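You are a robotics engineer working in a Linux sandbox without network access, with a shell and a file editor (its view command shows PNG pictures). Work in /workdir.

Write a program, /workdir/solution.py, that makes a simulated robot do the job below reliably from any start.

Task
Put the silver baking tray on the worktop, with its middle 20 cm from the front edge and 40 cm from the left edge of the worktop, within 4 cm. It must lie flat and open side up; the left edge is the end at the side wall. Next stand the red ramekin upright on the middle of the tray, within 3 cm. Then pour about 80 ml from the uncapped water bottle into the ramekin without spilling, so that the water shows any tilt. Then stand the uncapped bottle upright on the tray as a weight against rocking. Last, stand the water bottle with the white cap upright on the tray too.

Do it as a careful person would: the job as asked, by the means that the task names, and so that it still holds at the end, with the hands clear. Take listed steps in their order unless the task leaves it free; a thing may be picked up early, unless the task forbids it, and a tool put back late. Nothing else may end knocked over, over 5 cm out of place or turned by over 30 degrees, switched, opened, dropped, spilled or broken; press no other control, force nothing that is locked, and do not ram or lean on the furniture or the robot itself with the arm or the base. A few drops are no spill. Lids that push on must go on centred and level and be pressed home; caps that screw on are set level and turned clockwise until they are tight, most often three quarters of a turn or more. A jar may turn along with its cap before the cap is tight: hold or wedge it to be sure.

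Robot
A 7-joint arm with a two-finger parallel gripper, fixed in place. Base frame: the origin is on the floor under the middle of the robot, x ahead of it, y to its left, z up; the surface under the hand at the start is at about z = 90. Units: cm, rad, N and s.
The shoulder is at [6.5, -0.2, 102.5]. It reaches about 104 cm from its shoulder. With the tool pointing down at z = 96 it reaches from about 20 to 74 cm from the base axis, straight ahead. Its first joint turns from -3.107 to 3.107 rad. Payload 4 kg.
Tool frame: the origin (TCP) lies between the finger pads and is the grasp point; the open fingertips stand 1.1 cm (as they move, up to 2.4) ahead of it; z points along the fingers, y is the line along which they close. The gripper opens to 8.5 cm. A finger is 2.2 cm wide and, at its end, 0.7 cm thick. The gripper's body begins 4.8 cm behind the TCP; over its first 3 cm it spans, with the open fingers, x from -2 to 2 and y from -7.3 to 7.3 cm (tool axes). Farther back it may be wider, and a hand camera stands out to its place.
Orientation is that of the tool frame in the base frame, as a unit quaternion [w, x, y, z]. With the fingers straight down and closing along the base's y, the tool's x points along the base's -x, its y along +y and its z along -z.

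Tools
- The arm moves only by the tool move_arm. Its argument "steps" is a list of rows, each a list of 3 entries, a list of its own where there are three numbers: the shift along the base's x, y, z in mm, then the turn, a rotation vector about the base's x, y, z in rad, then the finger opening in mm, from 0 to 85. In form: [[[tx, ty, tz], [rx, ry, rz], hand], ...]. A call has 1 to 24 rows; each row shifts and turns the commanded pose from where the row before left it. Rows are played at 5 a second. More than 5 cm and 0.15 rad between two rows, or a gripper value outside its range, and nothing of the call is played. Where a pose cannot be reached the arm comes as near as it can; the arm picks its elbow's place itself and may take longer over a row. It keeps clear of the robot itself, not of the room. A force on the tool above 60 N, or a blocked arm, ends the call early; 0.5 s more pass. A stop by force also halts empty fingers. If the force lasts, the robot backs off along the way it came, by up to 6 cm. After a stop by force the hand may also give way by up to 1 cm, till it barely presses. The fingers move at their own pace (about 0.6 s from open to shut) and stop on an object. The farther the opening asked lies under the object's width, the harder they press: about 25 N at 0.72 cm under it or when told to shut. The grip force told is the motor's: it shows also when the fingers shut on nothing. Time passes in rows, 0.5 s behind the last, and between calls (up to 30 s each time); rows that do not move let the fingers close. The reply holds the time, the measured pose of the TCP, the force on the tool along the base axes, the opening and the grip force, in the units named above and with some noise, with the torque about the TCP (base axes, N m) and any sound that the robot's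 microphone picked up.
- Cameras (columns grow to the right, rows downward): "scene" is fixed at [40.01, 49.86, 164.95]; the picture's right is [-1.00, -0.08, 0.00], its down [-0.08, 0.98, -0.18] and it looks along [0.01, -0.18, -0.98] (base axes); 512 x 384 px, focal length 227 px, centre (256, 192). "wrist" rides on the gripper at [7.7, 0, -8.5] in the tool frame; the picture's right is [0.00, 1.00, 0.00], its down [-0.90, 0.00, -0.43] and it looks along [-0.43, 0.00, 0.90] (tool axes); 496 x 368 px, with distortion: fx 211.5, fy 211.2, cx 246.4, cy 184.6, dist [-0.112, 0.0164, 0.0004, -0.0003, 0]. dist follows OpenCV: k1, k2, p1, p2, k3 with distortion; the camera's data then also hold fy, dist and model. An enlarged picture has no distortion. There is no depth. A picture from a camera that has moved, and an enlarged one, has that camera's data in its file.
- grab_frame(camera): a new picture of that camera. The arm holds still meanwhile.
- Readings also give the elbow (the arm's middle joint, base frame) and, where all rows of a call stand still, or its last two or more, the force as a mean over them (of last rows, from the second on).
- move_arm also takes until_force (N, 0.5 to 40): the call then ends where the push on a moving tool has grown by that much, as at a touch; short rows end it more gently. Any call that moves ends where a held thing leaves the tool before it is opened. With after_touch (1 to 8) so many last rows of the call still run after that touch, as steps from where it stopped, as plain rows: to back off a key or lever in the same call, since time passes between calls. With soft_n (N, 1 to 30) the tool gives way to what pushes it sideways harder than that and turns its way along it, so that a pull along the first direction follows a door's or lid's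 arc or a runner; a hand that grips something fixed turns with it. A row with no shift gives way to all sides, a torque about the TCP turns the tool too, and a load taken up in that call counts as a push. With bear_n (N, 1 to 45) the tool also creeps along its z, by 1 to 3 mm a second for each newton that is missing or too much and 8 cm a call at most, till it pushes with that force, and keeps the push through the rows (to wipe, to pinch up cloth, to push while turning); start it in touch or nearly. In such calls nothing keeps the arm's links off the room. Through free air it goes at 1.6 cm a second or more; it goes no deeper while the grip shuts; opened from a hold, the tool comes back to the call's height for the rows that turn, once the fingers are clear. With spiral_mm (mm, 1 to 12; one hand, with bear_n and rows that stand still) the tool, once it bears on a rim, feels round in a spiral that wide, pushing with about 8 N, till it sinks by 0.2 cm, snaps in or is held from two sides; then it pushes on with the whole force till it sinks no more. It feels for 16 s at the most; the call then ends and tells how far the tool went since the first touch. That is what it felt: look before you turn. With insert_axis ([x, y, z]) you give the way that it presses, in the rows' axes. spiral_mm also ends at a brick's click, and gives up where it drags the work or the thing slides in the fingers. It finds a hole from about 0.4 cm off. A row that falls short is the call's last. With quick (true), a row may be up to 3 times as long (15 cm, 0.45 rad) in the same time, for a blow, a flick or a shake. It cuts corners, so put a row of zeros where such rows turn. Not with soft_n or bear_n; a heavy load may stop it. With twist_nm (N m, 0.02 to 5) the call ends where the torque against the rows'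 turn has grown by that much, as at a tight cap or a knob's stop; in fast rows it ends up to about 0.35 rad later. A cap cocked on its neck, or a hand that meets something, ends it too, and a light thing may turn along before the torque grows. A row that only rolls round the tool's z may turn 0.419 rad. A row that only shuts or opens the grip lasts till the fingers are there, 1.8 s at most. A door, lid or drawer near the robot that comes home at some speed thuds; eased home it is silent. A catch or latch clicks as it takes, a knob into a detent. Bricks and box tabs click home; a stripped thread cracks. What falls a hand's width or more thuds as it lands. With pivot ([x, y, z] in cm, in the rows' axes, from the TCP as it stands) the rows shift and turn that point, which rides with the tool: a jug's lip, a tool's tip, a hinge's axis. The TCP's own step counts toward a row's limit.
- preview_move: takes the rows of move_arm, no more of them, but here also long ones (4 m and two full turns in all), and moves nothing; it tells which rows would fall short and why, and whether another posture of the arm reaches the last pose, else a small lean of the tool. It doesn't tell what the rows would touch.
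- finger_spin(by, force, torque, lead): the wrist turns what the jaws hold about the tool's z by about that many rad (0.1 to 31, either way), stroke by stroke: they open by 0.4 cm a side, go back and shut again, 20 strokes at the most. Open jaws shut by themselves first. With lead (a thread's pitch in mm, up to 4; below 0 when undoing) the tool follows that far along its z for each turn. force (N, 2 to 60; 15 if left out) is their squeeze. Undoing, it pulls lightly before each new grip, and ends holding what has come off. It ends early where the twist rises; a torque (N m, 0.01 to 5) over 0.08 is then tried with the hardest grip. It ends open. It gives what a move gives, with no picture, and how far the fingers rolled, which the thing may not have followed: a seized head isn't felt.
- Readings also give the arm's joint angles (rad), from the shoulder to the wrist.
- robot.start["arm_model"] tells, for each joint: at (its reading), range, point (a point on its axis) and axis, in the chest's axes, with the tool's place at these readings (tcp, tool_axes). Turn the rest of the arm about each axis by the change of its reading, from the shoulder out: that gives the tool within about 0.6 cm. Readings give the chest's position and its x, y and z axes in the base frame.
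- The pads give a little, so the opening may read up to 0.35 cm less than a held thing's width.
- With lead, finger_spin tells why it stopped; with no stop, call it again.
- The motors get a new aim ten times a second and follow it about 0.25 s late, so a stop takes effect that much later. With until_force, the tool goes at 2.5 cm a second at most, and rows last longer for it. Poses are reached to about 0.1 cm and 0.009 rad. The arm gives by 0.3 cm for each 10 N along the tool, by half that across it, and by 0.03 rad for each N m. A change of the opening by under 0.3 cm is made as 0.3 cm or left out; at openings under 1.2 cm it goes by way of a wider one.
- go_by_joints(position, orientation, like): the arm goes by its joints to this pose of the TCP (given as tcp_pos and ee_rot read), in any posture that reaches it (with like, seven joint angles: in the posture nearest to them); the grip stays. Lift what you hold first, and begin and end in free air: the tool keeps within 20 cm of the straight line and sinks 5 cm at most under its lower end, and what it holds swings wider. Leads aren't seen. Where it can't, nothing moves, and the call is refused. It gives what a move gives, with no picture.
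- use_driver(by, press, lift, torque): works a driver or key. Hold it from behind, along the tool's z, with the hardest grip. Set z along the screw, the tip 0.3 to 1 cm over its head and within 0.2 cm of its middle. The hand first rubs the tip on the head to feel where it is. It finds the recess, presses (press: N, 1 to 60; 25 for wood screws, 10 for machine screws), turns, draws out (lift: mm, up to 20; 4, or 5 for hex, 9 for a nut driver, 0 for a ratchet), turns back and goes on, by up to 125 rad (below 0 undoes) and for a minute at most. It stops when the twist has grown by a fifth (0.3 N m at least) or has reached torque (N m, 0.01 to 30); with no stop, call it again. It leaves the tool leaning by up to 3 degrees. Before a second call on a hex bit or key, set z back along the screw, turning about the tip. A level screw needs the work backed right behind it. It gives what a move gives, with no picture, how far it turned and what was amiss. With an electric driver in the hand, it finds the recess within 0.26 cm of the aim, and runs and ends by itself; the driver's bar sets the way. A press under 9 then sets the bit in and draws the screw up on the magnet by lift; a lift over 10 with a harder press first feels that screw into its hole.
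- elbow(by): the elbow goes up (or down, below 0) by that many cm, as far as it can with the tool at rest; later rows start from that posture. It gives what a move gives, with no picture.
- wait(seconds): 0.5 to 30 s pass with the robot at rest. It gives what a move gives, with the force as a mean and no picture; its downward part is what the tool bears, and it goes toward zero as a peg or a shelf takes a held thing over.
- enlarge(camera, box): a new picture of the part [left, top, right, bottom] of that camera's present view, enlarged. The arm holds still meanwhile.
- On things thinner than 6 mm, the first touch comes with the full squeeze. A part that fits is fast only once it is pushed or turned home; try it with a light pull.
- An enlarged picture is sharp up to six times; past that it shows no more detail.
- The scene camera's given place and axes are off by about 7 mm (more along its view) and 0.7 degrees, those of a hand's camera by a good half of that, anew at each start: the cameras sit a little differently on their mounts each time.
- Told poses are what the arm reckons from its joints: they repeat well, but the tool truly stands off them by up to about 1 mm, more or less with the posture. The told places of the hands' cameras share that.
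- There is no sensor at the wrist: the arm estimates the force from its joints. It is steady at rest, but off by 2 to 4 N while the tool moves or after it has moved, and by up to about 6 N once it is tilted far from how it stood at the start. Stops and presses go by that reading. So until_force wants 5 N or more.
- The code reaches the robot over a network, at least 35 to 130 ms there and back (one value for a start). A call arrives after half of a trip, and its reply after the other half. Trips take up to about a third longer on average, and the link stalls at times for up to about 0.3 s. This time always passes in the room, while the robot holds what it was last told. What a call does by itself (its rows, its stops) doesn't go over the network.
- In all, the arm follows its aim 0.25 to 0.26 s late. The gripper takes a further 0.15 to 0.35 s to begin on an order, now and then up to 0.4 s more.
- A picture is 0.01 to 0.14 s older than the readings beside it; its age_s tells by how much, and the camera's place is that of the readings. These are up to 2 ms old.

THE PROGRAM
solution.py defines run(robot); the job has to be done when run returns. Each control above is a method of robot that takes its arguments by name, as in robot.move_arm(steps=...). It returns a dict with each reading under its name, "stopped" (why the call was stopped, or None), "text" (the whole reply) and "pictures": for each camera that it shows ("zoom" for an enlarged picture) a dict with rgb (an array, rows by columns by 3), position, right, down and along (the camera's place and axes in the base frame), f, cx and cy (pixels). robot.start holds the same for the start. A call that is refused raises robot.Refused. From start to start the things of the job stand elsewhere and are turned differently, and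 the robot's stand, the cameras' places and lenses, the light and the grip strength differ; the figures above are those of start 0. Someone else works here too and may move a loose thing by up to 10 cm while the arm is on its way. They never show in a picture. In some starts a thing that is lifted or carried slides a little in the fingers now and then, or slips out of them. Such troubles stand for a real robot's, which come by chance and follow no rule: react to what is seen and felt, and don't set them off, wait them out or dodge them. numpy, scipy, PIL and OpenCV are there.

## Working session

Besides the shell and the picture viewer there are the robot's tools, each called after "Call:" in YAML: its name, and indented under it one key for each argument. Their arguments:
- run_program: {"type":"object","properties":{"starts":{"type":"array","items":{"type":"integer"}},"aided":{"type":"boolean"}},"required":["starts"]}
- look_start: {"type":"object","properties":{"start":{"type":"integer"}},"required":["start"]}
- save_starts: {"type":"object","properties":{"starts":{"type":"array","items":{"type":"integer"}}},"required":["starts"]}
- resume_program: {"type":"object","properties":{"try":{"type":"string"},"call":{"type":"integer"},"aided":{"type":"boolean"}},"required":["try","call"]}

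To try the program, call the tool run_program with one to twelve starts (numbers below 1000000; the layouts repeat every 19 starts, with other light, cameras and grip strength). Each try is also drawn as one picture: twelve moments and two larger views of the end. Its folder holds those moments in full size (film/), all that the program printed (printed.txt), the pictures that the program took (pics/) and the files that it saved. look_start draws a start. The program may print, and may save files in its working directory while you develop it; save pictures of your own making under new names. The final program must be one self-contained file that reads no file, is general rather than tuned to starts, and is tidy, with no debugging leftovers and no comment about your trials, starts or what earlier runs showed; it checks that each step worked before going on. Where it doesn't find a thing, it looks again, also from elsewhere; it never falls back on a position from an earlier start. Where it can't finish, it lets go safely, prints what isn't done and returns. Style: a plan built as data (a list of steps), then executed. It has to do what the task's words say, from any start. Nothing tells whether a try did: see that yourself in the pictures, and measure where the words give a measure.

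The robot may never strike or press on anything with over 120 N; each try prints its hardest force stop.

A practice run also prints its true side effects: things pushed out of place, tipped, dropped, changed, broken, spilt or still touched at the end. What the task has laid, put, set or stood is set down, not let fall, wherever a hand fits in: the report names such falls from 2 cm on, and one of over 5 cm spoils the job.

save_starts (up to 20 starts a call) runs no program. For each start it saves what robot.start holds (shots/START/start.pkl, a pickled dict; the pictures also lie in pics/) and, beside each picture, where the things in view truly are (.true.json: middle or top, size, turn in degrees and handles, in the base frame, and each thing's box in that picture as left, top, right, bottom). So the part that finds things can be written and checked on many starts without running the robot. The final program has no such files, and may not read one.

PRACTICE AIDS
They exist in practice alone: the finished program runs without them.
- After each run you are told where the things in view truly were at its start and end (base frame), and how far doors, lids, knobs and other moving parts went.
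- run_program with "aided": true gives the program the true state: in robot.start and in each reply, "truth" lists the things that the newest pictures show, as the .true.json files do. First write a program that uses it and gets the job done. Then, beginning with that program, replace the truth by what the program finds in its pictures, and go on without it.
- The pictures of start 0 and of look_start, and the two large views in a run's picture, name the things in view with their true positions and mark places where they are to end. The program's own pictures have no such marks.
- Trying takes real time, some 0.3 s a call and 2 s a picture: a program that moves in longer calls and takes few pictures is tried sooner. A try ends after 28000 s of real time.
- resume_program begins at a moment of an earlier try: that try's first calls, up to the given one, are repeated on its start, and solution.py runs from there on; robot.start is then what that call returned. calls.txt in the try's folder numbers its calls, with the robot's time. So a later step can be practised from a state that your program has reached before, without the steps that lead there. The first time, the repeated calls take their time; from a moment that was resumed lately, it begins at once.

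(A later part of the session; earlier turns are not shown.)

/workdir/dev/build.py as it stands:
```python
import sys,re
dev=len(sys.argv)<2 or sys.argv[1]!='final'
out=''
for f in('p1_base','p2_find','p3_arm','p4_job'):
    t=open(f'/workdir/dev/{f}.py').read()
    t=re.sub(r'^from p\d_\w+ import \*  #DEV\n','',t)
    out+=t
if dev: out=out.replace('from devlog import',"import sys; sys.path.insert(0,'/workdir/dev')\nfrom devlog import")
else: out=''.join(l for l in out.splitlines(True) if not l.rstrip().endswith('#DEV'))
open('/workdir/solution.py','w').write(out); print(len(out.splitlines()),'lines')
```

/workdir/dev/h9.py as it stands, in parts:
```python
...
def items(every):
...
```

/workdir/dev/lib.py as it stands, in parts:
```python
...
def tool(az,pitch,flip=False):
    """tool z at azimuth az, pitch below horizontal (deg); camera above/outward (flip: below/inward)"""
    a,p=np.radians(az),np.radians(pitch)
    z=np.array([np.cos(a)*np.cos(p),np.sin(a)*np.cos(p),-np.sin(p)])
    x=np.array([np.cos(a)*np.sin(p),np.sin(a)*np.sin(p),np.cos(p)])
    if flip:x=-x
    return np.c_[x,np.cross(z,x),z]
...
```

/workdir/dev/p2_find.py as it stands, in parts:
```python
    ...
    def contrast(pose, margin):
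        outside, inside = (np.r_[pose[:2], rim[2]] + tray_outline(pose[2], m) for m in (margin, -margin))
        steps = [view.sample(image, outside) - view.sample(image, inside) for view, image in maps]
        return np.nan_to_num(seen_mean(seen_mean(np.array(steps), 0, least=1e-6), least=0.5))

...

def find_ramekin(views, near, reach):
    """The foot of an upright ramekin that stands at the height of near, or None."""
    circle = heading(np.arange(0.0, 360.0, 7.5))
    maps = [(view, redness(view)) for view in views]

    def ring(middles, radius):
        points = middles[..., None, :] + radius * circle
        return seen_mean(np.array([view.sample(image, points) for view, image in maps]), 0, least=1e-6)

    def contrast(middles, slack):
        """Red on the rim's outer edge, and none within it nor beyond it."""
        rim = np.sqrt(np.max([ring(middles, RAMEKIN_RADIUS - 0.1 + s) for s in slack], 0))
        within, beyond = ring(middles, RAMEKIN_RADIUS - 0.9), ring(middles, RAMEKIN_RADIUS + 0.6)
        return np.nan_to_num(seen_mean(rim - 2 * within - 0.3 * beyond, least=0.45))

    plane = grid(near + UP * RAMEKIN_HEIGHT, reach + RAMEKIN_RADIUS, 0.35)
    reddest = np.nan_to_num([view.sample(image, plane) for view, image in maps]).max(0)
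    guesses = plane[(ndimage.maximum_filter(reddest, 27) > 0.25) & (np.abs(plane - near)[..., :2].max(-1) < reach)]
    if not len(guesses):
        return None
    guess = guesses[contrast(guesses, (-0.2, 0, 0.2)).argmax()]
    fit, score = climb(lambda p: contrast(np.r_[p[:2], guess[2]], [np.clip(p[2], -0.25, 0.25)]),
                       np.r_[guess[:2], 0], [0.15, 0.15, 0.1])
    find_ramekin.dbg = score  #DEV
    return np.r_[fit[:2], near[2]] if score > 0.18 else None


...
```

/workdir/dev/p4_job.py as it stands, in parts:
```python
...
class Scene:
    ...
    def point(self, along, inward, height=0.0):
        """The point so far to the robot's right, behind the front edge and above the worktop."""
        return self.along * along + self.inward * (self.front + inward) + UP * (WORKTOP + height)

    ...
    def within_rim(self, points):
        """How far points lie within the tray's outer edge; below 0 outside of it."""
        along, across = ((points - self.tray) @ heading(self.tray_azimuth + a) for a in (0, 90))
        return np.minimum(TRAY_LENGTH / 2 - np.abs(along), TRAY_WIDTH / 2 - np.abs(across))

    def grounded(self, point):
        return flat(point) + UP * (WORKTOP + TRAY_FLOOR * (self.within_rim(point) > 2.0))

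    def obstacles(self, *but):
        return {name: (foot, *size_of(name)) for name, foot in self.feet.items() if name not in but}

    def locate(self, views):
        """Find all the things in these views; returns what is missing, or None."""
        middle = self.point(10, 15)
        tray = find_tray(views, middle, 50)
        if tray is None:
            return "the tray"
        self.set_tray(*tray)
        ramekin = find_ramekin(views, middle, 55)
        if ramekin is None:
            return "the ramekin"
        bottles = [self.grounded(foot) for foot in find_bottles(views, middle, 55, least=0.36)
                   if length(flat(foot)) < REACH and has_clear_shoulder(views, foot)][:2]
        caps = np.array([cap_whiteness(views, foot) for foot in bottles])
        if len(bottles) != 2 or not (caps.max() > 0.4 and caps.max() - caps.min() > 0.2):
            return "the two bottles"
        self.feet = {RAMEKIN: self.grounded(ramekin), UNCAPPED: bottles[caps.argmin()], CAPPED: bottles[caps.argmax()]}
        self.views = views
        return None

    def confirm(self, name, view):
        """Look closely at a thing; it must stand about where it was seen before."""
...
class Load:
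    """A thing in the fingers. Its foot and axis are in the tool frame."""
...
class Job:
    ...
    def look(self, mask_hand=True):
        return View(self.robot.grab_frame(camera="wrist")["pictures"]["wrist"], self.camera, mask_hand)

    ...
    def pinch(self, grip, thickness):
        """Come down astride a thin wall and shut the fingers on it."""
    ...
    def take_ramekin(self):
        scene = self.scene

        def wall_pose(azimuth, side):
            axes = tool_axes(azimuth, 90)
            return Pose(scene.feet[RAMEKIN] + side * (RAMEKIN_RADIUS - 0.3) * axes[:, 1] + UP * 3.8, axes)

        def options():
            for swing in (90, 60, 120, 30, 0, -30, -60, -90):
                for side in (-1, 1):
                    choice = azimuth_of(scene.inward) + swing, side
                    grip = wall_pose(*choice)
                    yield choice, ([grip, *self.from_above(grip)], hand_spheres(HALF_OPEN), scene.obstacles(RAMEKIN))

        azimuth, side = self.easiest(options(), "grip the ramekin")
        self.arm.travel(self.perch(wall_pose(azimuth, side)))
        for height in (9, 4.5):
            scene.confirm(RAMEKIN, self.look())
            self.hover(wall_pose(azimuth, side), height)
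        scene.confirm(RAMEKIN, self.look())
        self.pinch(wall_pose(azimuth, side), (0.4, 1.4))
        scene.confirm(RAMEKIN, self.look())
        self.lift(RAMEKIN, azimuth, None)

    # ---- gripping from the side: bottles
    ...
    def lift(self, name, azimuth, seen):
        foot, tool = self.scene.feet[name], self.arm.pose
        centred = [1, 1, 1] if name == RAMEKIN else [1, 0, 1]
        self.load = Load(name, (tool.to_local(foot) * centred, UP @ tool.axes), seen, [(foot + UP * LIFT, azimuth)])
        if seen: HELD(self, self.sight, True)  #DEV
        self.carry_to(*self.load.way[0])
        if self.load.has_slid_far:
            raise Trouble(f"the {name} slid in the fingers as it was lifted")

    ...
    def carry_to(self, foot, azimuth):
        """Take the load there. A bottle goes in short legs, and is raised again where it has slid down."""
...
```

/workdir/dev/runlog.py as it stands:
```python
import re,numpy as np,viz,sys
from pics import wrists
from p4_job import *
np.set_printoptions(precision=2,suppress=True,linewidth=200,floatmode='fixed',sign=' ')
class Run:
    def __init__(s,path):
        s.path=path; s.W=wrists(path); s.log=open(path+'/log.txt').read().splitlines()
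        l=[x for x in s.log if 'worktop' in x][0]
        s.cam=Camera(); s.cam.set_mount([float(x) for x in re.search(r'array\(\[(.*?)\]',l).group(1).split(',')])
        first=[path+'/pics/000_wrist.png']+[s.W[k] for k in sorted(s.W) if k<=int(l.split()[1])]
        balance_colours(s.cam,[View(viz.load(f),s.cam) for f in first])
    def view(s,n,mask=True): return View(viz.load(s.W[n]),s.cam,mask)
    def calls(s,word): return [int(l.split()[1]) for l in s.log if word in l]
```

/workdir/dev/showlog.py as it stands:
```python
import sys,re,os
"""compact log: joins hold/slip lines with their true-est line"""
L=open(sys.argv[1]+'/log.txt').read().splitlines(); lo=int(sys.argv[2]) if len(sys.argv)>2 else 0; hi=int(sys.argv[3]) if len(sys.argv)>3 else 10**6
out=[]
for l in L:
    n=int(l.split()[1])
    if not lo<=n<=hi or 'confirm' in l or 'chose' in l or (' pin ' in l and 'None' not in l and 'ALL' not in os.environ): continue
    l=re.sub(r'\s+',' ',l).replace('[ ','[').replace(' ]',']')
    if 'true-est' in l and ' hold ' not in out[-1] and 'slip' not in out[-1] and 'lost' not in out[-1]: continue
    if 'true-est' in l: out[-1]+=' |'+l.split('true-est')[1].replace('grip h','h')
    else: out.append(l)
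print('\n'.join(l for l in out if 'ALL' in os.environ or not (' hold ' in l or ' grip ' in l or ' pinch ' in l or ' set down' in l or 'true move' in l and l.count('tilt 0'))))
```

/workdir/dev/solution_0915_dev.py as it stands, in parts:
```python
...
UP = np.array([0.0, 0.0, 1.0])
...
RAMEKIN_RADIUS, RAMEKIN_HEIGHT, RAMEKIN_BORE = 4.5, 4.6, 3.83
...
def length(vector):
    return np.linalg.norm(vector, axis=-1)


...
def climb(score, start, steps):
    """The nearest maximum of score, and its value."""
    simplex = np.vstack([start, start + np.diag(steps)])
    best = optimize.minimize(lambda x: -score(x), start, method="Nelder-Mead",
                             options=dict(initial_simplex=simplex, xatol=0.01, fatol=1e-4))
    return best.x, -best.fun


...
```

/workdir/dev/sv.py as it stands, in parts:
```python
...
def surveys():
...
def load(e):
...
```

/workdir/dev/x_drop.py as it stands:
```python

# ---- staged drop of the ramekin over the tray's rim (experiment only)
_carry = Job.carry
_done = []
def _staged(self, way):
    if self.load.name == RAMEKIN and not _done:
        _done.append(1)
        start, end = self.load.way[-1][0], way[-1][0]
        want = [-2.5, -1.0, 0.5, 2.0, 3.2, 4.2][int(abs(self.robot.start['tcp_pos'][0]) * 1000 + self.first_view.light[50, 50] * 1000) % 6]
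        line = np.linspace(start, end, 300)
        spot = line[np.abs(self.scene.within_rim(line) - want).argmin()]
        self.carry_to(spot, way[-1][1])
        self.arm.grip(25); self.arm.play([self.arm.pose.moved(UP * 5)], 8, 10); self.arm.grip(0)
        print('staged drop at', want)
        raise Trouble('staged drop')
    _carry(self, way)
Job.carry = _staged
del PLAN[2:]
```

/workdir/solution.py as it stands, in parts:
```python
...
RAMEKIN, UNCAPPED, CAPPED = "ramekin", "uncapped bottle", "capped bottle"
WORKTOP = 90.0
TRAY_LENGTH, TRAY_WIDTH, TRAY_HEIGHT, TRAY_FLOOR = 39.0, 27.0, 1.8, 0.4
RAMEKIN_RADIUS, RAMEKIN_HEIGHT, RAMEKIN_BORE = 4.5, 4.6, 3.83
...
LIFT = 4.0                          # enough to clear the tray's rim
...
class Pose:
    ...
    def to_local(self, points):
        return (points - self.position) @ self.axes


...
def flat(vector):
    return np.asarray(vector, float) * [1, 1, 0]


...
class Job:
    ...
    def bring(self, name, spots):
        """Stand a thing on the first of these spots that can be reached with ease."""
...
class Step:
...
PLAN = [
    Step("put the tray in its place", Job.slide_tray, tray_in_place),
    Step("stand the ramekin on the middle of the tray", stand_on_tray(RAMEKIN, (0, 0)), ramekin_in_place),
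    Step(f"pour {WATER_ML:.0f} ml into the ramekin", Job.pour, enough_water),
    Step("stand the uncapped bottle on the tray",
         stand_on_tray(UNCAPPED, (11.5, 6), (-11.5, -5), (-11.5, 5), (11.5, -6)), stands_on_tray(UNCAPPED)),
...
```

```bash
cd /workdir && for s in 200 202 204; do echo == $s; ALL=1 python3 dev/showlog.py runs/041_start$s | sed -n '/stand the ramekin/,$p' | cut -c1-150; done
```

```text
== 200
 70 26 stand the ramekin on the middle of the tray
 84 35 pinch 0.75
 93 41 trouble: staged drop
 105 46 true move ramekin [41.9 17.4 92.3] -> [38. 23.9 93.2] tilt 15 tcp [26.26 23.43 126.97]
 113 48 survey 2 tray [27.55 45.9] -45.1 [38.44 23.52] [53.14 10.] [63.08 4.07] [0.71 0.56] 0.34
 113 48 stand the ramekin on the middle of the tray
 128 57 pinch 0.72
 128 58 trouble: the ramekin is no longer where it was
 141 63 true move ramekin [38.8 23.1 93.] -> [38.4 23.1 92.3] tilt 0 tcp [26.26 23.42 127.01]
 148 65 survey 2 tray [27.52 45.9] -45.2 [38.3 22.95] [53.17 10.] [63.09 4.06] [0.71 0.56] 0.37
 148 65 stand the ramekin on the middle of the tray
 164 74 pinch 0.69
 173 79 set down 6 [-0.03 0.01 0.15] [-2.1, -0.3, -0.2]
 184 84 true move ramekin [38.4 23.1 92.3] -> [27.6 45.9 92.7] tilt 0 tcp [26.27 23.48 126.97]
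 192 86 survey 2 tray [27.55 45.89] -45.1 [27.58 46.08] [53.18 10.] [63.09 4.07] [0.71 0.57] 0.33
== 202
 74 26 stand the ramekin on the middle of the tray
 88 35 pinch 0.76
 97 41 trouble: staged drop
 108 46 true move ramekin [40.4 22.1 92.3] -> [35.1 29.7 93.5] tilt 19 tcp [26.32 23.47 127.02]
 115 48 survey 2 tray [24.27 49.05] -45.1 [35.7 29.37] [46.97 11.45] [58.83 9.28] [0.67 0.65] 0.33
 115 48 stand the ramekin on the middle of the tray
 128 56 trouble: the fingers met something on their way down
 147 63 survey 2 tray [24.29 49.06] -45.3 [35.99 29.33] [47.03 11.45] [58.86 9.31] [0.67 0.64] 0.33
 147 63 stand the ramekin on the middle of the tray
 160 71 trouble: the fingers met something on their way down
 170 76 true move ramekin [35.1 29.7 93.5] -> [35.6 29.5 93.4] tilt 17 tcp [26.25 23.38 127.02]
 178 78 survey 2 tray [24.28 49.1] -45.3 [36.15 29.27] [46.99 11.45] [58.88 9.28] [0.68 0.66] 0.33
 178 78 stand the ramekin on the middle of the tray
 193 87 pinch 0.87
 193 88 trouble: the ramekin is no longer where it was
 212 95 survey 2 tray [24.28 49.13] -45.3 [36.82 28.78] [47.03 11.43] [58.88 9.33] [0.66 0.65] 0.32
 212 95 stand the ramekin on the middle of the tray
 227 104 pinch 0.72
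 227 105 trouble: the ramekin is no longer where it was
 246 112 survey 2 tray [24.22 49.13] -45.3 [37.44 28.56] [47. 11.44] [58.87 9.29] [0.67 0.64] 0.32
 246 112 stand the ramekin on the middle of the tray
 261 121 pinch 0.65
 271 126 set down 6 [0.07 -0.06 0.08] [1.1, 0.9, -0.4]
 281 131 true move ramekin [37.8 28.2 92.5] -> [23.8 49.2 92.7] tilt 0 tcp [26.3 23.38 126.96]
 288 133 survey 2 tray [24.26 49.07] -45.2 [23.93 49.38] [46.95 11.41] [58.82 9.29] [0.67 0.65] 0.29
== 204
 69 26 stand the ramekin on the middle of the tray
 83 35 pinch 0.68
 91 41 trouble: staged drop
 102 46 true move ramekin [38.9 23.8 92.3] -> [34.6 33.1 94.1] tilt 0 tcp [29.76 27.02 127.06]
 110 48 survey 2 tray [27.47 52.78] -44.7 [34.42 35.5] [46.74 16.18] [61.84 21.28] [0.78 0.63] 0.24
 110 48 stand the ramekin on the middle of the tray
 116 50 trouble: the ramekin is no longer where it was
 128 54 survey 2 tray [27.46 52.79] -44.7 [34.38 35.48] [46.73 16.23] [61.8 21.25] [0.78 0.63] 0.23
 128 54 stand the ramekin on the middle of the tray
 134 56 trouble: the ramekin is no longer where it was
 147 60 survey 2 tray [27.48 52.78] -44.8 [34.41 35.45] [46.76 16.21] [61.82 21.27] [0.78 0.64] 0.24
 147 60 stand the ramekin on the middle of the tray
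 153 62 trouble: the ramekin is no longer where it was
 166 66 survey 2 tray [27.46 52.75] -44.7 [34.32 35.42] [46.71 16.17] [61.8 21.22] [0.79 0.64] 0.24
 166 66 stand the ramekin on the middle of the tray
 172 68 trouble: the ramekin is no longer where it was
 184 72 survey 2 tray [27.47 52.79] -44.7 [34.35 35.5] [46.72 16.21] [61.81 21.28] [0.78 0.64] 0.24
 184 72 stand the ramekin on the middle of the tray
 190 74 trouble: the ramekin is no longer where it was
 203 78 survey 2 tray [27.46 52.78] -44.7 [34.38 35.43] [46.75 16.2] [61.82 21.23] [0.79 0.63] 0.23
```

View /workdir/runs/041_start204/film.png

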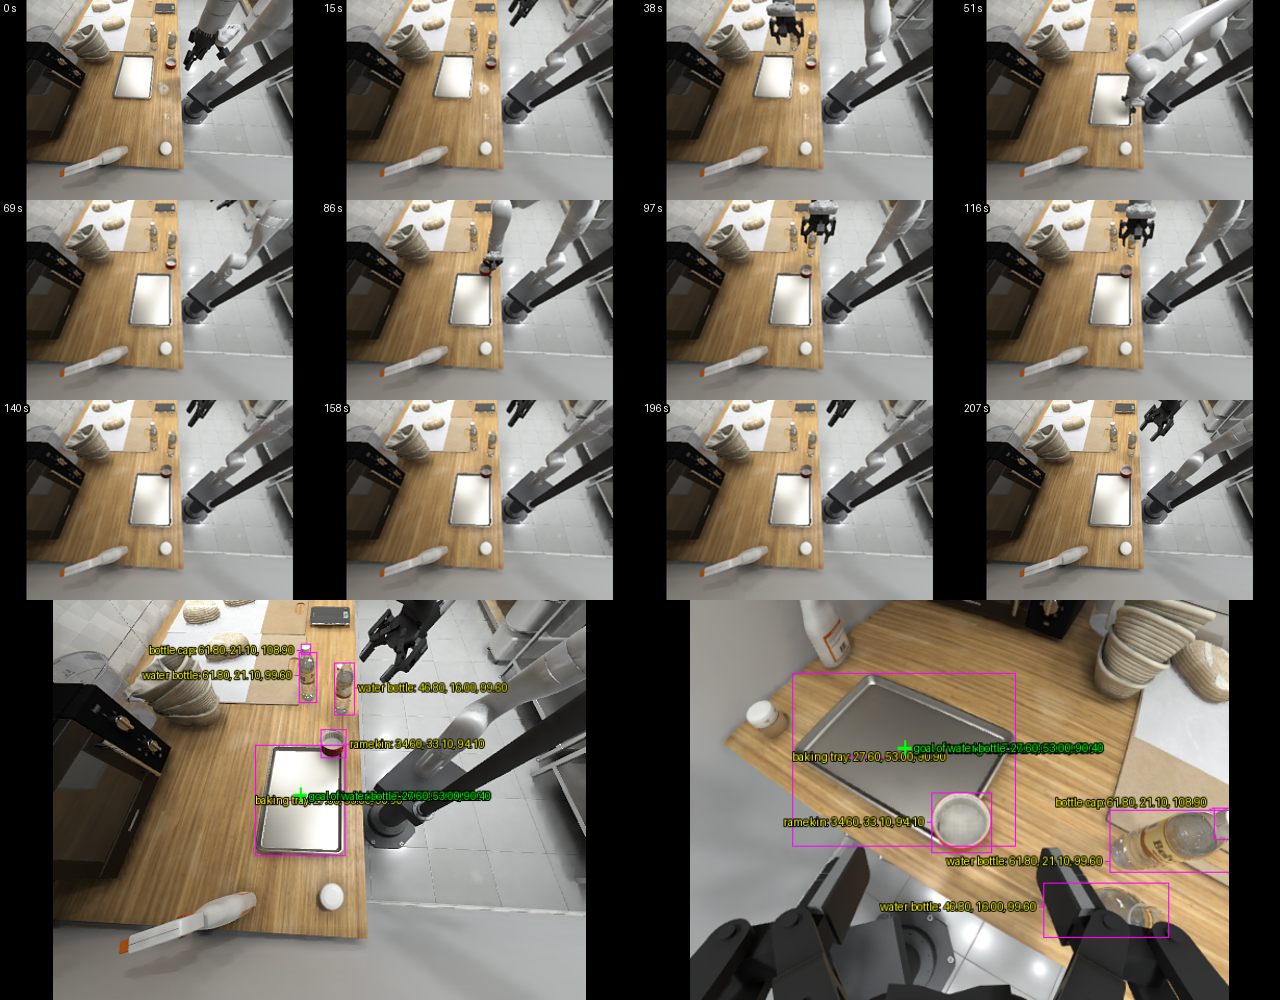

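```bash
cd /workdir && cat dev/s6.py; cat dev/sv.py; cat dev/pics.py
```

```text
from sv import *
import warnings,p2_find; warnings.simplefilter('ignore')
from multiprocessing import Pool
def one(e):
    tag,sc,V,a=load(e); m=sc.locate(V); mid=sc.point(10,15)
    if m: return tag,m,None
    err=[length(p[:2]-q) for p,q in zip([sc.tray,*sc.feet.values()],a)]; rs=find_ramekin.dbg; F=find_bottles(V,mid,55,.3); ok=[min(length(f[:2]-q) for q in a[2:])<2.5 for f in F]; bs=[0,min(s for s,o in zip(find_bottles.dbg,ok) if o),max([s for s,o,f in zip(find_bottles.dbg,ok,F) if not o and length(flat(f))<REACH and has_clear_shoulder(V,f)],default=0)]
    caps=[cap_whiteness(V,sc.feet[k]) for k in(UNCAPPED,CAPPED)]
    sh=max(np.nan_to_num(seen_mean(v.sample(v.red+v.yellow,shoulder_of(v,sc.feet[k])))) for v in V for k in(UNCAPPED,CAPPED))
    for v in V:
        P=v.project(sc.feet[RAMEKIN]+np.vstack([5.5*heading(np.arange(0,360,20.))+UP*h for h in(-3,5)])).astype(np.int32)
        cv2.fillConvexPoly(v.ratios,cv2.convexHull(P),(0.,0.))
    find_ramekin.dbg=0; find_ramekin(V,mid,55)
    return tag,None,err+[rs,find_ramekin.dbg,bs[1],bs[2],*caps,sh]
if __name__=='__main__':
    R=Pool(2).map(one,surveys(),4); print([r[:2] for r in R if r[1]]); R=[r for r in R if not r[1]]; A=np.array([r[2] for r in R])
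    for n,c in zip('etray eram eopen ecap ram ramfalse b2 b3 open cap shoulder'.split(),A.T): print(n,np.percentile(c,[0,2,50,98,100]),R[c.argmin()][0],R[c.argmax()][0])
# dataset of survey view pairs with reference places
from runlog import *
import glob,pickle,os
def surveys():
    out=[]
    for path in sorted(glob.glob('/workdir/runs/0[2-9]*_start*')):
        tag=path.split('/')[-1]
        if not os.path.exists(path+'/log.txt') or tag[:3] in('035','036','037','038','020','021','022','023','026','027') or tag in('025_start59','025_start60','025_start68'): continue
        L=open(path+'/log.txt').read().splitlines(); last=None
        for l in L:
            w=l.split()
            if w[2]=='survey' and w[3].isdigit():
                if w[3]!='2': w[1]=str(int(w[1])-2*(int(w[3])-2)); last=None
                a=np.array([[float(x) for x in g.split()] for g in re.findall(r'\[(.*?)\]',l)[:4]])
                if last is None or abs(a-last).max()>1: out.append(('run',path,int(w[1]),a))
                last=a
    import data
    for s,D in data.sets():
        b=data.true(D,'water bottle'); out.append(('set',s,0,np.array([data.true(D,'baking tray')[0][:2],data.true(D,'ramekin')[0][:2],b[0][:2],b[1][:2]])))
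    return out
_R={}
def load(e):
    kind,path,n,a=e; sc=Scene()
    if kind=='run':
        if path not in _R: _R.clear(); _R[path]=Run(path)
        r=_R[path]; ks=sorted(k for k in r.W if k<=n)[-2:]; V=[r.view(k) for k in ks]
        l=[x for x in r.log if 'worktop' in x][0]; c=np.array([float(x) for x in re.search(r'\[(.*?)\]',l).group(1).split()]); sc.set_front_edge(heading(45.),c@heading(45.)); tag='%s:%d'%(path.split('/')[-1],n)
    else:
        import data,cal
        D=dict(data.sets())[path]; cm=cal.cam(path,D); V=[View(D[k]['pic'],cm) for k in('over','b1')]; sc.set_front_edge(heading(45.),data.corner(D)@heading(45.)); tag='set%d'%path
    return tag,sc,V,a
import glob,re,numpy as np
def wrists(run):
    """call number -> picture file, for grab_frame calls"""
    calls=[int(l.split()[0]) for l in open(run+'/calls.txt') if 'grab_frame' in l]
    fs=sorted(glob.glob(run+'/pics/*_wrist.png'))[1:]
    assert len(calls)==len(fs),(len(calls),len(fs))
    return dict(zip(calls,fs))
```

```bash
cd /workdir && python3 - <<'EOF'
def rep(old,new):
    global s
    assert s.count(old)==1,old; s=s.replace(old,new)
p='/workdir/dev/p2_find.py'; s=open(p).read()
rep('''def find_ramekin(views, near, reach):
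    """The foot of an upright ramekin that stands at the height of near, or None."""''','''def find_ramekin(views, near, reach, rise=0.0):
    """The foot of an upright ramekin that stands at the height of near or up to rise above it, or None."""''')
rep('''    guess = guesses[contrast(guesses, (-0.2, 0, 0.2)).argmax()]
    fit, score = climb(lambda p: contrast(np.r_[p[:2], guess[2]], [np.clip(p[2], -0.25, 0.25)]),
                       np.r_[guess[:2], 0], [0.15, 0.15, 0.1])
    find_ramekin.dbg = score  #DEV
    return np.r_[fit[:2], near[2]] if score > 0.18 else None
''','''    guesses = np.vstack([guesses + UP * up for up in np.arange(0, rise + 0.1, 0.9)])
    guess = guesses[contrast(guesses, (-0.2, 0, 0.2)).argmax()]

    def bounded(fit):
        return np.r_[fit[:2], np.clip(fit[2], plane[0, 0, 2], plane[0, 0, 2] + rise)]

    fit, score = climb(lambda p: contrast(bounded(p), [np.clip(p[3], -0.25, 0.25)]),
                       np.r_[guess, 0], [0.15, 0.15, 0.3, 0.1])
    find_ramekin.dbg = score  #DEV
    return bounded(fit) - UP * RAMEKIN_HEIGHT if score > 0.18 else None
''')
open(p,'w').write(s)
EOF
cat > dev/r1.py <<'EOF'
from sv import *
import warnings,p2_find,time; warnings.simplefilter('ignore')
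from multiprocessing import Pool
def one(e):
    tag,sc,V,a=load(e); mid=sc.point(10,15); out=[]
    for rise in (0,1.8):
        t=time.process_time(); r=find_ramekin(V,mid,55,rise); out+=[*(r-np.r_[a[1],90] if r is not None else [9,9,9]),find_ramekin.dbg,time.process_time()-t]
    return tag,np.array(out)
if __name__=='__main__':
    S=surveys(); S=[e for e in S if e[0]=='set' or '041_' in e[1]]+[e for e in S if e[0]=='run' and '041_' not in e[1]][::3]
    R=Pool(2).map(one,S,4)
    for t,o in R:
        if t.startswith(('set','041')) or length(o[5:7])>.4 or o[7]>.7: print(t,o)
    A=np.array([o for t,o in R if not t.startswith(('set','041'))]); print(np.percentile(A,[0,10,50,90,100],axis=0))
EOF
cd dev && time python3 r1.py
```

```text
041_start200:11 [-0.01  0.01  0.00  0.36  0.28 -0.01  0.01  0.00  0.36  0.69]
041_start200:26 [-0.01  0.00  0.00  0.36  0.27 -0.01  0.01  0.00  0.36  0.81]
041_start200:48 [-0.00  0.01  0.00  0.34  0.24 -0.00  0.01  0.00  0.34  0.71]
041_start200:86 [-0.01 -0.00  0.00  0.33  0.27  0.03 -0.35  0.48  0.37  0.73]
041_start201:11 [-0.00 -0.01  0.00  0.39  0.27 -0.01 -0.01  0.00  0.39  0.66]
041_start201:26 [-0.03 -0.05  0.00  0.39  0.24 -0.00 -0.02  0.00  0.39  0.69]
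041_start201:48 [-0.01 -0.01  0.00  0.34  0.25 -0.00 -0.07  0.21  0.34  0.75]
041_start201:65 [-0.01 -0.01  0.00  0.37  0.25 -0.01 -0.01  0.00  0.37  0.72]
041_start201:103 [-0.00 -0.02  0.00  0.37  0.27  0.01 -0.30  0.38  0.40  0.66]
041_start202:11 [ 0.01 -0.00  0.00  0.34  0.16  0.01 -0.01  0.00  0.34  0.44]
041_start202:26 [ 0.01  0.00  0.00  0.34  0.16  0.01 -0.00  0.00  0.34  0.45]
041_start202:48 [-0.00  0.00  0.00  0.33  0.18 -0.02 -0.03  0.16  0.33  0.51]
041_start202:133 [ 0.01  0.01  0.00  0.29  0.27  0.09 -0.53  0.73  0.33  0.67]
041_start203:11 [ 0.01  0.00  0.00  0.38  0.15  0.01  0.00  0.00  0.38  0.42]
041_start203:25 [ 0.01  0.01  0.00  0.36  0.15  0.00  0.00  0.00  0.36  0.41]
041_start203:47 [ 0.01  0.01  0.00  0.36  0.18 -0.01 -0.04  0.17  0.36  0.51]
041_start203:64 [ 0.01  0.01  0.00  0.36  0.18 -0.00 -0.00  0.03  0.36  0.51]
041_start203:102 [ 0.00  0.01  0.00  0.32  0.19  0.13 -0.43  0.52  0.37  0.57]
041_start204:11 [ 0.00  0.00  0.00  0.31  0.13  0.00  0.00  0.00  0.31  0.53]
041_start204:26 [ 0.01 -0.00  0.00  0.31  0.13  0.01 -0.00  0.00  0.31  0.35]
041_start204:48 [ 0.00  0.01  0.00  0.24  0.16  0.13 -2.26  1.66  0.32  0.45]
041_start205:11 [ 0.00  0.01  0.00  0.35  0.13  0.00  0.01  0.00  0.35  0.38]
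041_start205:25 [ 0.01 -0.01  0.00  0.34  0.21  0.00 -0.01  0.00  0.34  0.60]
041_start205:47 [ 0.01 -0.01  0.00  0.34  0.16 -0.01 -0.02  0.16  0.35  0.45]
041_start205:64 [ 0.02  0.00  0.00  0.34  0.15 -0.01 -0.05  0.13  0.34  0.45]
041_start205:119 [ 0.01  0.01  0.00  0.23  0.24  0.01  0.01  0.00  0.23  0.72]
set38 [-0.07 -0.04  0.00  0.35  0.14 -0.07 -0.04  0.00  0.35  0.41]
set39 [ 0.04 -0.07  0.00  0.42  0.17  0.04 -0.06  0.00  0.42  0.47]
set40 [ 0.10 -0.08  0.00  0.33  0.16  0.10 -0.09  0.00  0.33  0.50]
set41 [ 0.08  0.04  0.00  0.34  0.13  0.08  0.04  0.00  0.34  0.33]
set42 [-0.04  0.10  0.00  0.35  0.16 -0.04  0.11  0.00  0.35  0.45]
set43 [ 0.07 -0.15  0.00  0.33  0.14  0.07 -0.15  0.00  0.33  0.37]
set44 [ 0.02 -0.06  0.00  0.39  0.19  0.02 -0.06  0.00  0.39  0.60]
set45 [-0.11 -0.01  0.00  0.37  0.17 -0.11 -0.01  0.00  0.37  0.46]
set46 [ 0.16 -0.10  0.00  0.29  0.13  0.16 -0.10  0.00  0.29  0.33]
set47 [-0.14 -0.04  0.00  0.36  0.14 -0.14 -0.04  0.00  0.36  0.37]
set48 [-0.05 -0.11  0.00  0.40  0.16 -0.05 -0.10  0.00  0.40  0.46]
set49 [-0.15 -0.19  0.00  0.44  0.17 -0.15 -0.20  0.00  0.44  0.48]
set50 [-0.13 -0.01  0.00  0.40  0.17 -0.13 -0.01  0.00  0.40  0.49]
set51 [ 0.11 -0.18  0.00  0.34  0.14  0.12 -0.18  0.00  0.34  0.35]
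set52 [-0.17 -0.26  0.00  0.31  0.15 -0.17 -0.26  0.00  0.31  0.40]
set53 [ 0.03 -0.01  0.00  0.42  0.16  0.03 -0.00  0.00  0.42  0.44]
set54 [-0.11 -0.11  0.00  0.41  0.17 -0.07 -0.13  0.00  0.41  0.45]
set55 [-0.23 -0.04  0.00  0.37  0.17 -0.23 -0.04  0.00  0.37  0.46]
set56 [-0.10 -0.16  0.00  0.40  0.17 -0.10 -0.16  0.00  0.40  0.46]
024_start58:106 [-0.00 -0.00  0.00  0.29  0.16  0.10 -0.52  0.68  0.35  0.47]
025_start65:150 [ 0.01 -0.01  0.00  0.30  0.15 -0.00 -0.47  0.78  0.33  0.39]
025_start66:43 [ 0.00 -0.00  0.00  0.32  0.17  0.08 -0.44  0.61  0.37  0.48]
028_start60:43 [ 0.01  0.01  0.00  0.28  0.16  0.09 -0.53  0.81  0.32  0.43]
029_start59:150 [-0.00  0.00  0.00  0.29  0.17  0.12 -0.57  0.79  0.35  0.48]
030_start58:209 [ 0.01 -0.00  0.00  0.31  0.24  0.02 -0.41  0.67  0.33  0.61]
030_start67:43 [ 0.00  0.00  0.00  0.31  0.17  0.02 -0.43  0.61  0.36  0.50]
030_start70:42 [-0.01  0.01  0.00  0.26  0.16  0.20 -0.78  1.05  0.31  0.49]
030_start72:56 [-0.00  0.01  0.00  0.33  0.21  0.06 -0.43  0.51  0.38  0.53]
034_start1001:46 [ 0.01  0.01  0.00  0.27  0.19  0.13 -0.68  0.89  0.32  0.54]
034_start123:156 [-0.00 -0.01  0.00  0.32  0.17  0.09 -0.41  0.52  0.37  0.49]
034_start400004:156 [-0.00 -0.01  0.00  0.31  0.18  0.06 -0.48  0.67  0.35  0.71]
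034_start555555:192 [ 0.00 -0.02  0.00  0.31  0.15  0.06 -0.53  0.82  0.34  0.44]
034_start777777:47 [-0.01 -0.01  0.00  0.31  0.17  0.09 -0.48  0.58  0.35  0.51]
034_start900009:152 [ 0.00  0.01  0.00  0.28  0.17  0.07 -0.49  0.72  0.33  0.47]
039_start202:124 [-0.01  0.00  0.00  0.30  0.17  0.08 -0.53  0.72  0.35  0.52]
039_start203:166 [-0.00 -0.01  0.00  0.27  0.15  0.11 -0.50  0.57  0.29  0.47]
039_start204:47 [ 0.01  0.01  0.00  0.27  0.16  0.15 -0.65  1.03  0.32  0.49]
039_start205:126 [ 0.00 -0.00  0.00  0.29  0.17  0.12 -0.55  0.77  0.35  0.56]
039_start206:173 [ 0.01  0.01  0.00  0.32  0.15  0.07 -0.48  0.80  0.35  0.40]
039_start208:166 [-0.00 -0.00  0.00  0.30  0.27  0.13 -0.57  0.71  0.38  0.56]
039_start209:169 [ 0.01 -0.00  0.00  0.25  0.15  0.11 -0.51  0.69  0.26  0.52]
039_start210:47 [ 0.00  0.00  0.00  0.32  0.25  0.09 -0.46  0.59  0.37  0.54]
039_start211:132 [ 0.01 -0.10  0.00  0.34  0.18  0.11 -0.54  0.57  0.40  0.52]
040_start212:159 [-0.01  0.01  0.00  0.31  0.17  0.07 -0.52  0.92  0.34  0.48]
040_start214:60 [ 0.00  0.01  0.00  0.27  0.18  0.22 -0.76  1.06  0.33  0.58]
040_start214:244 [-0.00  0.00  0.00  0.24  0.16  0.09 -0.45  0.65  0.26  0.51]
040_start216:123 [ 0.01 -0.00  0.00  0.30  0.18  0.12 -0.49  0.59  0.37  0.50]
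040_start218:179 [-0.02 -0.02  0.00  0.33  0.18  0.02 -0.45  0.67  0.37  0.45]
040_start60:169 [ 0.00 -0.02  0.00  0.29  0.16  0.05 -0.52  0.85  0.31  0.44]
040_start61:47 [-0.01  0.00  0.00  0.33  0.18  0.07 -0.40  0.50  0.38  0.53]
040_start72:129 [-0.00  0.00  0.00  0.33  0.17  0.09 -0.45  0.50  0.39  0.51]
[[-0.02 -0.10  0.00  0.24  0.13 -0.04 -0.78  0.00  0.26  0.31]
 [-0.01 -0.01  0.00  0.28  0.14 -0.01 -0.53  0.00  0.31  0.36]
 [ 0.00  0.00  0.00  0.33  0.17  0.02 -0.35  0.50  0.36  0.48]
 [ 0.01  0.01  0.00  0.38  0.23  0.12  0.01  0.80  0.39  0.60]
 [ 0.01  0.04  0.00  0.43  0.27  0.22  0.05  1.06  0.43  0.75]]
real	0m47.963s
user	1m22.577s
sys	0m10.979s
```

```bash
cd /workdir && python3 - <<'EOF'
def rep(old,new):
    global s
    assert s.count(old)==1,old; s=s.replace(old,new)
p='/workdir/dev/p4_job.py'; s=open(p).read()
rep('''    def obstacles(self, *but):
''','''    def rests_on_rim(self, ramekin):
        return abs(self.within_rim(ramekin) - 0.6) < RAMEKIN_RADIUS

    def obstacles(self, *but):
''')
rep('''        ramekin = find_ramekin(views, middle, 55)
        if ramekin is None:
            return "the ramekin"
''','''        ramekin = find_ramekin(views, middle, 55, rise=TRAY_HEIGHT)
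        if ramekin is None:
            return "the ramekin"
        ramekin[2] = max(ramekin[2], WORKTOP + 1.0) if self.rests_on_rim(ramekin) else self.grounded(ramekin)[2]
''')
rep("{RAMEKIN: self.grounded(ramekin), UNCAPPED","{RAMEKIN: ramekin, UNCAPPED")
rep('''        self.pinch(wall_pose(azimuth, side), (0.4, 1.4))
        scene.confirm(RAMEKIN, self.look())
''','''        self.pinch(wall_pose(azimuth, side), (0.4, 1.4))
        if not scene.rests_on_rim(scene.feet[RAMEKIN]):     # one that lay askew has shifted in the pinch
            scene.confirm(RAMEKIN, self.look())
''')
rep('''        self.load = Load(name, (tool.to_local(foot) * centred, UP @ tool.axes), seen, [(foot + UP * LIFT, azimuth)])
''','''        raised = flat(foot) + UP * (WORKTOP + LIFT)
        self.load = Load(name, (tool.to_local(foot) * centred, UP @ tool.axes), seen, [(raised, azimuth)])
''')
rep("        self.carry_to(*self.load.way[0])\n","        self.carry_to(raised, azimuth)\n")
open(p,'w').write(s)
p='/workdir/dev/x_drop.py'; s=open(p).read()
rep("[-2.5, -1.0, 0.5, 2.0, 3.2, 4.2][int(abs(self.robot.start['tcp_pos'][0]) * 1000 + self.first_view.light[50, 50] * 1000) % 6]",
    "_next()")
s=s.replace("_done = []","""_done = []
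def _next():
    import fcntl
    with open('/tmp/drop_count', 'a') as f:
        fcntl.flock(f, fcntl.LOCK_EX); f.write('x'); f.flush(); n = f.tell()
    return [-2.0, -0.5, 0.5, 1.2, 2.0, 3.0, 4.0, 0.5][n % 8]""")
open(p,'w').write(s)
EOF
rm -f /tmp/drop_count; python3 dev/build.py && cat dev/x_drop.py >> solution.py
```

```text
1544 lines
```

Call:
run_program:
  starts: [200,201,202,203,204,205,206,207]
  aided: true

```text
start 200: the program ran to its end; ended at 166 s after 72 calls; force stops 0; side effects: none; picture: runs/042_start200/film.png
truly, at the start (base frame, cm): baking tray middle [54.4, 43.7, 90.9], turned -44.0 degrees; worktop end top [31.8, 50.2, 90.0], turned -45.0 degrees; ramekin middle [41.9, 17.4, 92.3], turned -130.0 degrees; baking sheet top [54.4, 43.7, 90.4], turned -44.0 degrees; water bottle middle [53.0, 10.1, 99.6], turned 41.0 degrees; water bottle middle [62.9, 4.2, 99.6], turned -154.0 degrees; bottle cap middle [62.9, 4.2, 108.9], turned -154.0 degrees
truly, at the end (base frame, cm): baking tray middle [27.7, 45.9, 90.9], turned -45.0 degrees; worktop end top [31.8, 50.2, 90.0], turned -45.0 degrees; ramekin middle [27.9, 45.0, 92.7], turned -123.0 degrees; baking sheet top [27.7, 45.9, 90.4], turned -45.0 degrees; water bottle middle [53.0, 10.1, 99.6], turned 41.0 degrees; water bottle middle [62.9, 4.2, 99.6], turned -154.0 degrees; dial middle [-0.7, 60.1, 94.8], turned to 0.0 degrees (shut 0.0, open 355.0)
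truly, parts that move: dial turns from 0 (shut) to 355 (open) degrees: 0 at the start, 0 to 0 on the way, 0 at the end; spray bottle trigger turns from 0 (shut) to 20 (open) degrees: -0 at the start, -0 to -0 on the way, -0 at the end
staged drop at 3.0
Could not yet stand the ramekin on the middle of the tray: staged drop

start 201: the program ran to its end; ended at 162 s after 72 calls; force stops 0; side effects: none; picture: runs/042_start201/film.png
truly, at the start (base frame, cm): baking tray middle [50.2, 43.2, 90.9], turned -45.0 degrees; worktop end top [31.8, 50.2, 90.0], turned -45.0 degrees; ramekin middle [38.0, 19.9, 92.3], turned 146.0 degrees; baking sheet top [50.2, 43.2, 90.4], turned -45.0 degrees; water bottle middle [46.0, 9.5, 99.6], turned 20.0 degrees; water bottle middle [59.9, 4.5, 99.6], turned 62.0 degrees; bottle cap middle [59.9, 4.5, 108.9], turned 62.0 degrees
truly, at the end (base frame, cm): baking tray middle [28.2, 45.6, 90.9], turned -46.0 degrees; worktop end top [31.8, 50.2, 90.0], turned -45.0 degrees; ramekin middle [28.0, 45.6, 92.7], turned 119.0 degrees; baking sheet top [28.2, 45.6, 90.4], turned -46.0 degrees; water bottle middle [46.0, 9.5, 99.6], turned 20.0 degrees; water bottle middle [59.9, 4.5, 99.6], turned 62.0 degrees; dial middle [-0.7, 60.1, 94.8], turned to 0.0 degrees (shut 0.0, open 355.0)
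truly, parts that move: dial turns from 0 (shut) to 355 (open) degrees: 0 at the start, 0 to 0 on the way, 0 at the end; spray bottle trigger turns from 0 (shut) to 20 (open) degrees: -0 at the start, -0 to -0 on the way, -0 at the end
staged drop at -0.5
Could not yet stand the ramekin on the middle of the tray: staged drop

start 202: the program ran to its end; ended at 166 s after 72 calls; force stops 0; side effects: none; picture: runs/042_start202/film.png
truly, at the start (base frame, cm): baking tray middle [49.8, 48.9, 90.9], turned 136.0 degrees; worktop end top [28.3, 53.8, 90.0], turned -45.0 degrees; ramekin middle [40.4, 22.1, 92.3], turned -133.0 degrees; baking sheet top [49.8, 48.9, 90.4], turned 136.0 degrees; water bottle middle [46.9, 11.4, 99.6], turned -117.0 degrees; water bottle middle [58.8, 9.3, 99.6], turned -175.0 degrees; bottle cap middle [58.8, 9.3, 108.9], turned -175.0 degrees; bottle cap middle [62.2, -5.6, 90.7], turned -45.0 degrees
truly, at the end (base frame, cm): baking tray middle [23.9, 49.5, 90.9], turned 135.0 degrees; worktop end top [28.3, 53.8, 90.0], turned -45.0 degrees; ramekin middle [23.2, 49.4, 92.7], turned -147.0 degrees; baking sheet top [23.9, 49.5, 90.4], turned 135.0 degrees; water bottle middle [46.9, 11.4, 99.6], turned -117.0 degrees; water bottle middle [58.8, 9.3, 99.6], turned -175.0 degrees; dial middle [-4.3, 63.6, 94.8], turned to 0.0 degrees (shut 0.0, open 355.0); kitchen timer middle [-4.3, 63.6, 91.7], turned -30.0 degrees
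truly, parts that move: dial turns from 0 (shut) to 355 (open) degrees: 0 at the start, 0 to 0 on the way, 0 at the end
staged drop at -2.0
Could not yet stand the ramekin on the middle of the tray: staged drop

start 203: the program ran to its end; ended at 167 s after 70 calls; force stops 0; side effects: none; picture: runs/042_start203/film.png
truly, at the start (base frame, cm): baking tray middle [36.7, 51.4, 90.9], turned -46.0 degrees; worktop end top [24.7, 57.3, 90.0], turned -45.0 degrees; ramekin middle [33.2, 26.2, 92.3], turned -45.0 degrees; baking sheet top [36.7, 51.4, 90.4], turned -46.0 degrees; water bottle middle [46.5, 20.2, 99.6], turned 101.0 degrees; water bottle middle [60.9, 12.7, 99.6], turned -123.0 degrees; bottle cap middle [60.9, 12.7, 108.9], turned -123.0 degrees
truly, at the end (base frame, cm): baking tray middle [20.8, 52.8, 90.9], turned -45.0 degrees; worktop end top [24.7, 57.3, 90.0], turned -45.0 degrees; ramekin middle [21.0, 52.4, 92.7], turned -45.0 degrees; baking sheet top [20.8, 52.8, 90.4], turned -45.0 degrees; water bottle middle [46.5, 20.2, 99.6], turned 101.0 degrees; water bottle middle [60.9, 12.7, 99.6], turned -123.0 degrees; dial middle [-7.8, 67.2, 94.8], turned to 0.0 degrees (shut 0.0, open 355.0)
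truly, parts that move: right tin cupboard door turns from 0 (shut) to 85 (open) degrees: 0 at the start, 0 to 0 on the way, 0 at the end; dial turns from 0 (shut) to 355 (open) degrees: 0 at the start, 0 to 0 on the way, 0 at the end
staged drop at 0.5
Could not yet stand the ramekin on the middle of the tray: staged drop

start 204: the program ran to its end; ended at 160 s after 71 calls; force stops 0; side effects: none; picture: runs/042_start204/film.png
truly, at the start (base frame, cm): baking tray middle [50.2, 50.2, 90.9], turned -45.0 degrees; worktop end top [31.8, 57.3, 90.0], turned -45.0 degrees; ramekin middle [38.9, 23.8, 92.3], turned 14.0 degrees; baking sheet top [50.2, 50.2, 90.4], turned -45.0 degrees; water bottle middle [46.8, 16.0, 99.6], turned 126.0 degrees; water bottle middle [61.8, 21.1, 99.6], turned -45.0 degrees; dial middle [-0.7, 67.2, 94.8], turned to 0.0 degrees (shut 0.0, open 355.0)
truly, at the end (base frame, cm): baking tray middle [27.6, 53.0, 90.9], turned -45.0 degrees; worktop end top [31.8, 57.3, 90.0], turned -45.0 degrees; ramekin middle [27.5, 52.7, 92.7], turned 18.0 degrees; baking sheet top [27.6, 53.0, 90.4], turned -45.0 degrees; water bottle middle [46.8, 16.0, 99.6], turned 126.0 degrees; water bottle middle [61.8, 21.1, 99.6], turned -45.0 degrees; bottle cap middle [61.8, 21.1, 108.9], turned -45.0 degrees; dial middle [-0.7, 67.2, 94.8], turned to 0.0 degrees (shut 0.0, open 355.0)
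truly, parts that move: dial turns from 0 (shut) to 355 (open) degrees: 0 at the start, 0 to 0 on the way, 0 at the end
staged drop at 1.2
Could not yet stand the ramekin on the middle of the tray: staged drop

start 205: the program ran to its end; ended at 163 s after 72 calls; force stops 0; side effects: none; picture: runs/042_start205/film.png
truly, at the start (base frame, cm): baking tray middle [44.5, 50.1, 90.9], turned -45.0 degrees; worktop end top [28.3, 53.8, 90.0], turned -45.0 degrees; ramekin middle [34.1, 20.9, 92.3], turned 173.0 degrees; baking sheet top [44.5, 50.1, 90.4], turned -45.0 degrees; water bottle middle [47.4, 7.7, 99.6], turned 60.0 degrees; water bottle middle [62.6, 8.6, 99.6], turned 97.0 degrees; bottle cap middle [62.6, 8.6, 108.9], turned 97.0 degrees; bottle cap middle [62.2, -5.6, 90.7], turned -45.0 degrees
truly, at the end (base frame, cm): baking tray middle [24.2, 49.8, 90.9], turned -45.0 degrees; worktop end top [28.3, 53.8, 90.0], turned -45.0 degrees; ramekin middle [25.3, 48.8, 92.7], turned -167.0 degrees; baking sheet top [24.2, 49.8, 90.4], turned -45.0 degrees; water bottle middle [47.4, 7.7, 99.6], turned 60.0 degrees; water bottle middle [62.6, 8.6, 99.6], turned 97.0 degrees; dial middle [-4.3, 63.6, 94.8], turned to 0.0 degrees (shut 0.0, open 355.0)
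truly, parts that move: dial turns from 0 (shut) to 355 (open) degrees: 0 at the start, 0 to 0 on the way, 0 at the end
staged drop at 4.0
Could not yet stand the ramekin on the middle of the tray: staged drop

start 206: the program ran to its end; ended at 166 s after 71 calls; force stops 0; side effects: none; picture: runs/042_start206/film.png
truly, at the start (base frame, cm): baking tray middle [43.1, 43.1, 90.9], turned -45.0 degrees; worktop end top [24.7, 50.2, 90.0], turned -45.0 degrees; ramekin middle [28.7, 14.7, 92.3], turned -132.0 degrees; baking sheet top [43.1, 43.1, 90.4], turned -45.0 degrees; water bottle middle [46.9, 4.7, 99.6], turned 145.0 degrees; water bottle middle [55.6, -0.9, 99.6], turned -146.0 degrees; dial middle [-7.8, 60.1, 94.8], turned to 0.0 degrees (shut 0.0, open 355.0); kitchen timer middle [-7.8, 60.1, 91.7], turned -30.0 degrees
truly, at the end (base frame, cm): baking tray middle [20.3, 46.2, 90.9], turned -45.0 degrees; worktop end top [24.7, 50.2, 90.0], turned -45.0 degrees; ramekin middle [20.3, 45.7, 92.7], turned -132.0 degrees; baking sheet top [20.3, 46.2, 90.4], turned -45.0 degrees; water bottle middle [46.9, 4.7, 99.6], turned 145.0 degrees; water bottle middle [55.6, -0.9, 99.6], turned -146.0 degrees; dial middle [-7.8, 60.1, 94.8], turned to 0.0 degrees (shut 0.0, open 355.0)
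truly, parts that move: dial turns from 0 (shut) to 355 (open) degrees: 0 at the start, 0 to 0 on the way, 0 at the end
staged drop at 2.0
Could not yet stand the ramekin on the middle of the tray: staged drop

start 207: the program ran to its end; ended at 164 s after 71 calls; force stops 0; side effects: none; picture: runs/042_start207/film.png
truly, at the start (base frame, cm): baking tray middle [50.2, 43.2, 90.9], turned -45.0 degrees; worktop end top [31.8, 50.2, 90.0], turned -45.0 degrees; ramekin middle [42.0, 18.3, 92.3], turned -150.0 degrees; baking sheet top [50.2, 43.2, 90.4], turned -45.0 degrees; water bottle middle [46.0, 4.8, 99.6], turned -112.0 degrees; water bottle middle [59.1, 14.2, 99.6], turned 10.0 degrees; bottle cap middle [59.1, 14.2, 108.9], turned 10.0 degrees; dial middle [-0.7, 60.1, 94.8], turned to 0.0 degrees (shut 0.0, open 355.0); kitchen timer middle [-0.7, 60.1, 91.7], turned -30.0 degrees
truly, at the end (base frame, cm): baking tray middle [27.6, 46.1, 90.9], turned -45.0 degrees; worktop end top [31.8, 50.2, 90.0], turned -45.0 degrees; ramekin middle [27.4, 45.6, 92.7], turned -151.0 degrees; baking sheet top [27.6, 46.1, 90.4], turned -45.0 degrees; water bottle middle [46.0, 4.8, 99.6], turned -112.0 degrees; water bottle middle [59.1, 14.2, 99.6], turned 10.0 degrees; bottle cap middle [59.1, 14.2, 108.9], turned 10.0 degrees; dial middle [-0.7, 60.1, 94.8], turned to 0.0 degrees (shut 0.0, open 355.0)
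truly, parts that move: dial turns from 0 (shut) to 355 (open) degrees: 0 at the start, 0 to 0 on the way, 0 at the end
staged drop at 0.5
Could not yet stand the ramekin on the middle of the tray: staged drop
```

```bash
cd /workdir && cat > dev/x_block.py <<'EOF'

# ---- staged: a thing is first put in the tray's way (experiment only)
def _next():
    import fcntl
    with open('/tmp/drop_count', 'a') as f:
        fcntl.flock(f, fcntl.LOCK_EX); f.write('x'); f.flush(); n = f.tell()
    return [(RAMEKIN, 57, 9), (UNCAPPED, 58, 7), (RAMEKIN, 61, 6), (CAPPED, 55, 7)][n % 4]
_done = []
def _stage(job):
    name, u, v = _next(); _done.append(1)
    sc = job.scene
    if name != RAMEKIN:
        job.bring(RAMEKIN, [sc.point(sc.left + 74, 6), sc.point(sc.left + 72, 8)]) if 0 else 0
    spots = [sc.point(sc.left + u - du, v) for du in (0, 3, 6, 9)]
    spots = [s for s in spots if sc.within_rim(s) < -6 and all(length(s - f) > 10 for k, f in sc.feet.items() if k != name)]
    print('staged', name, spots[:1])
    job.bring(name, spots)
PLAN.insert(0, Step('stage', _stage, lambda job: bool(_done)))
EOF
rm -f /tmp/drop_count; python3 dev/build.py && cat dev/x_block.py >> solution.py
```

```text
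1544 lines
```

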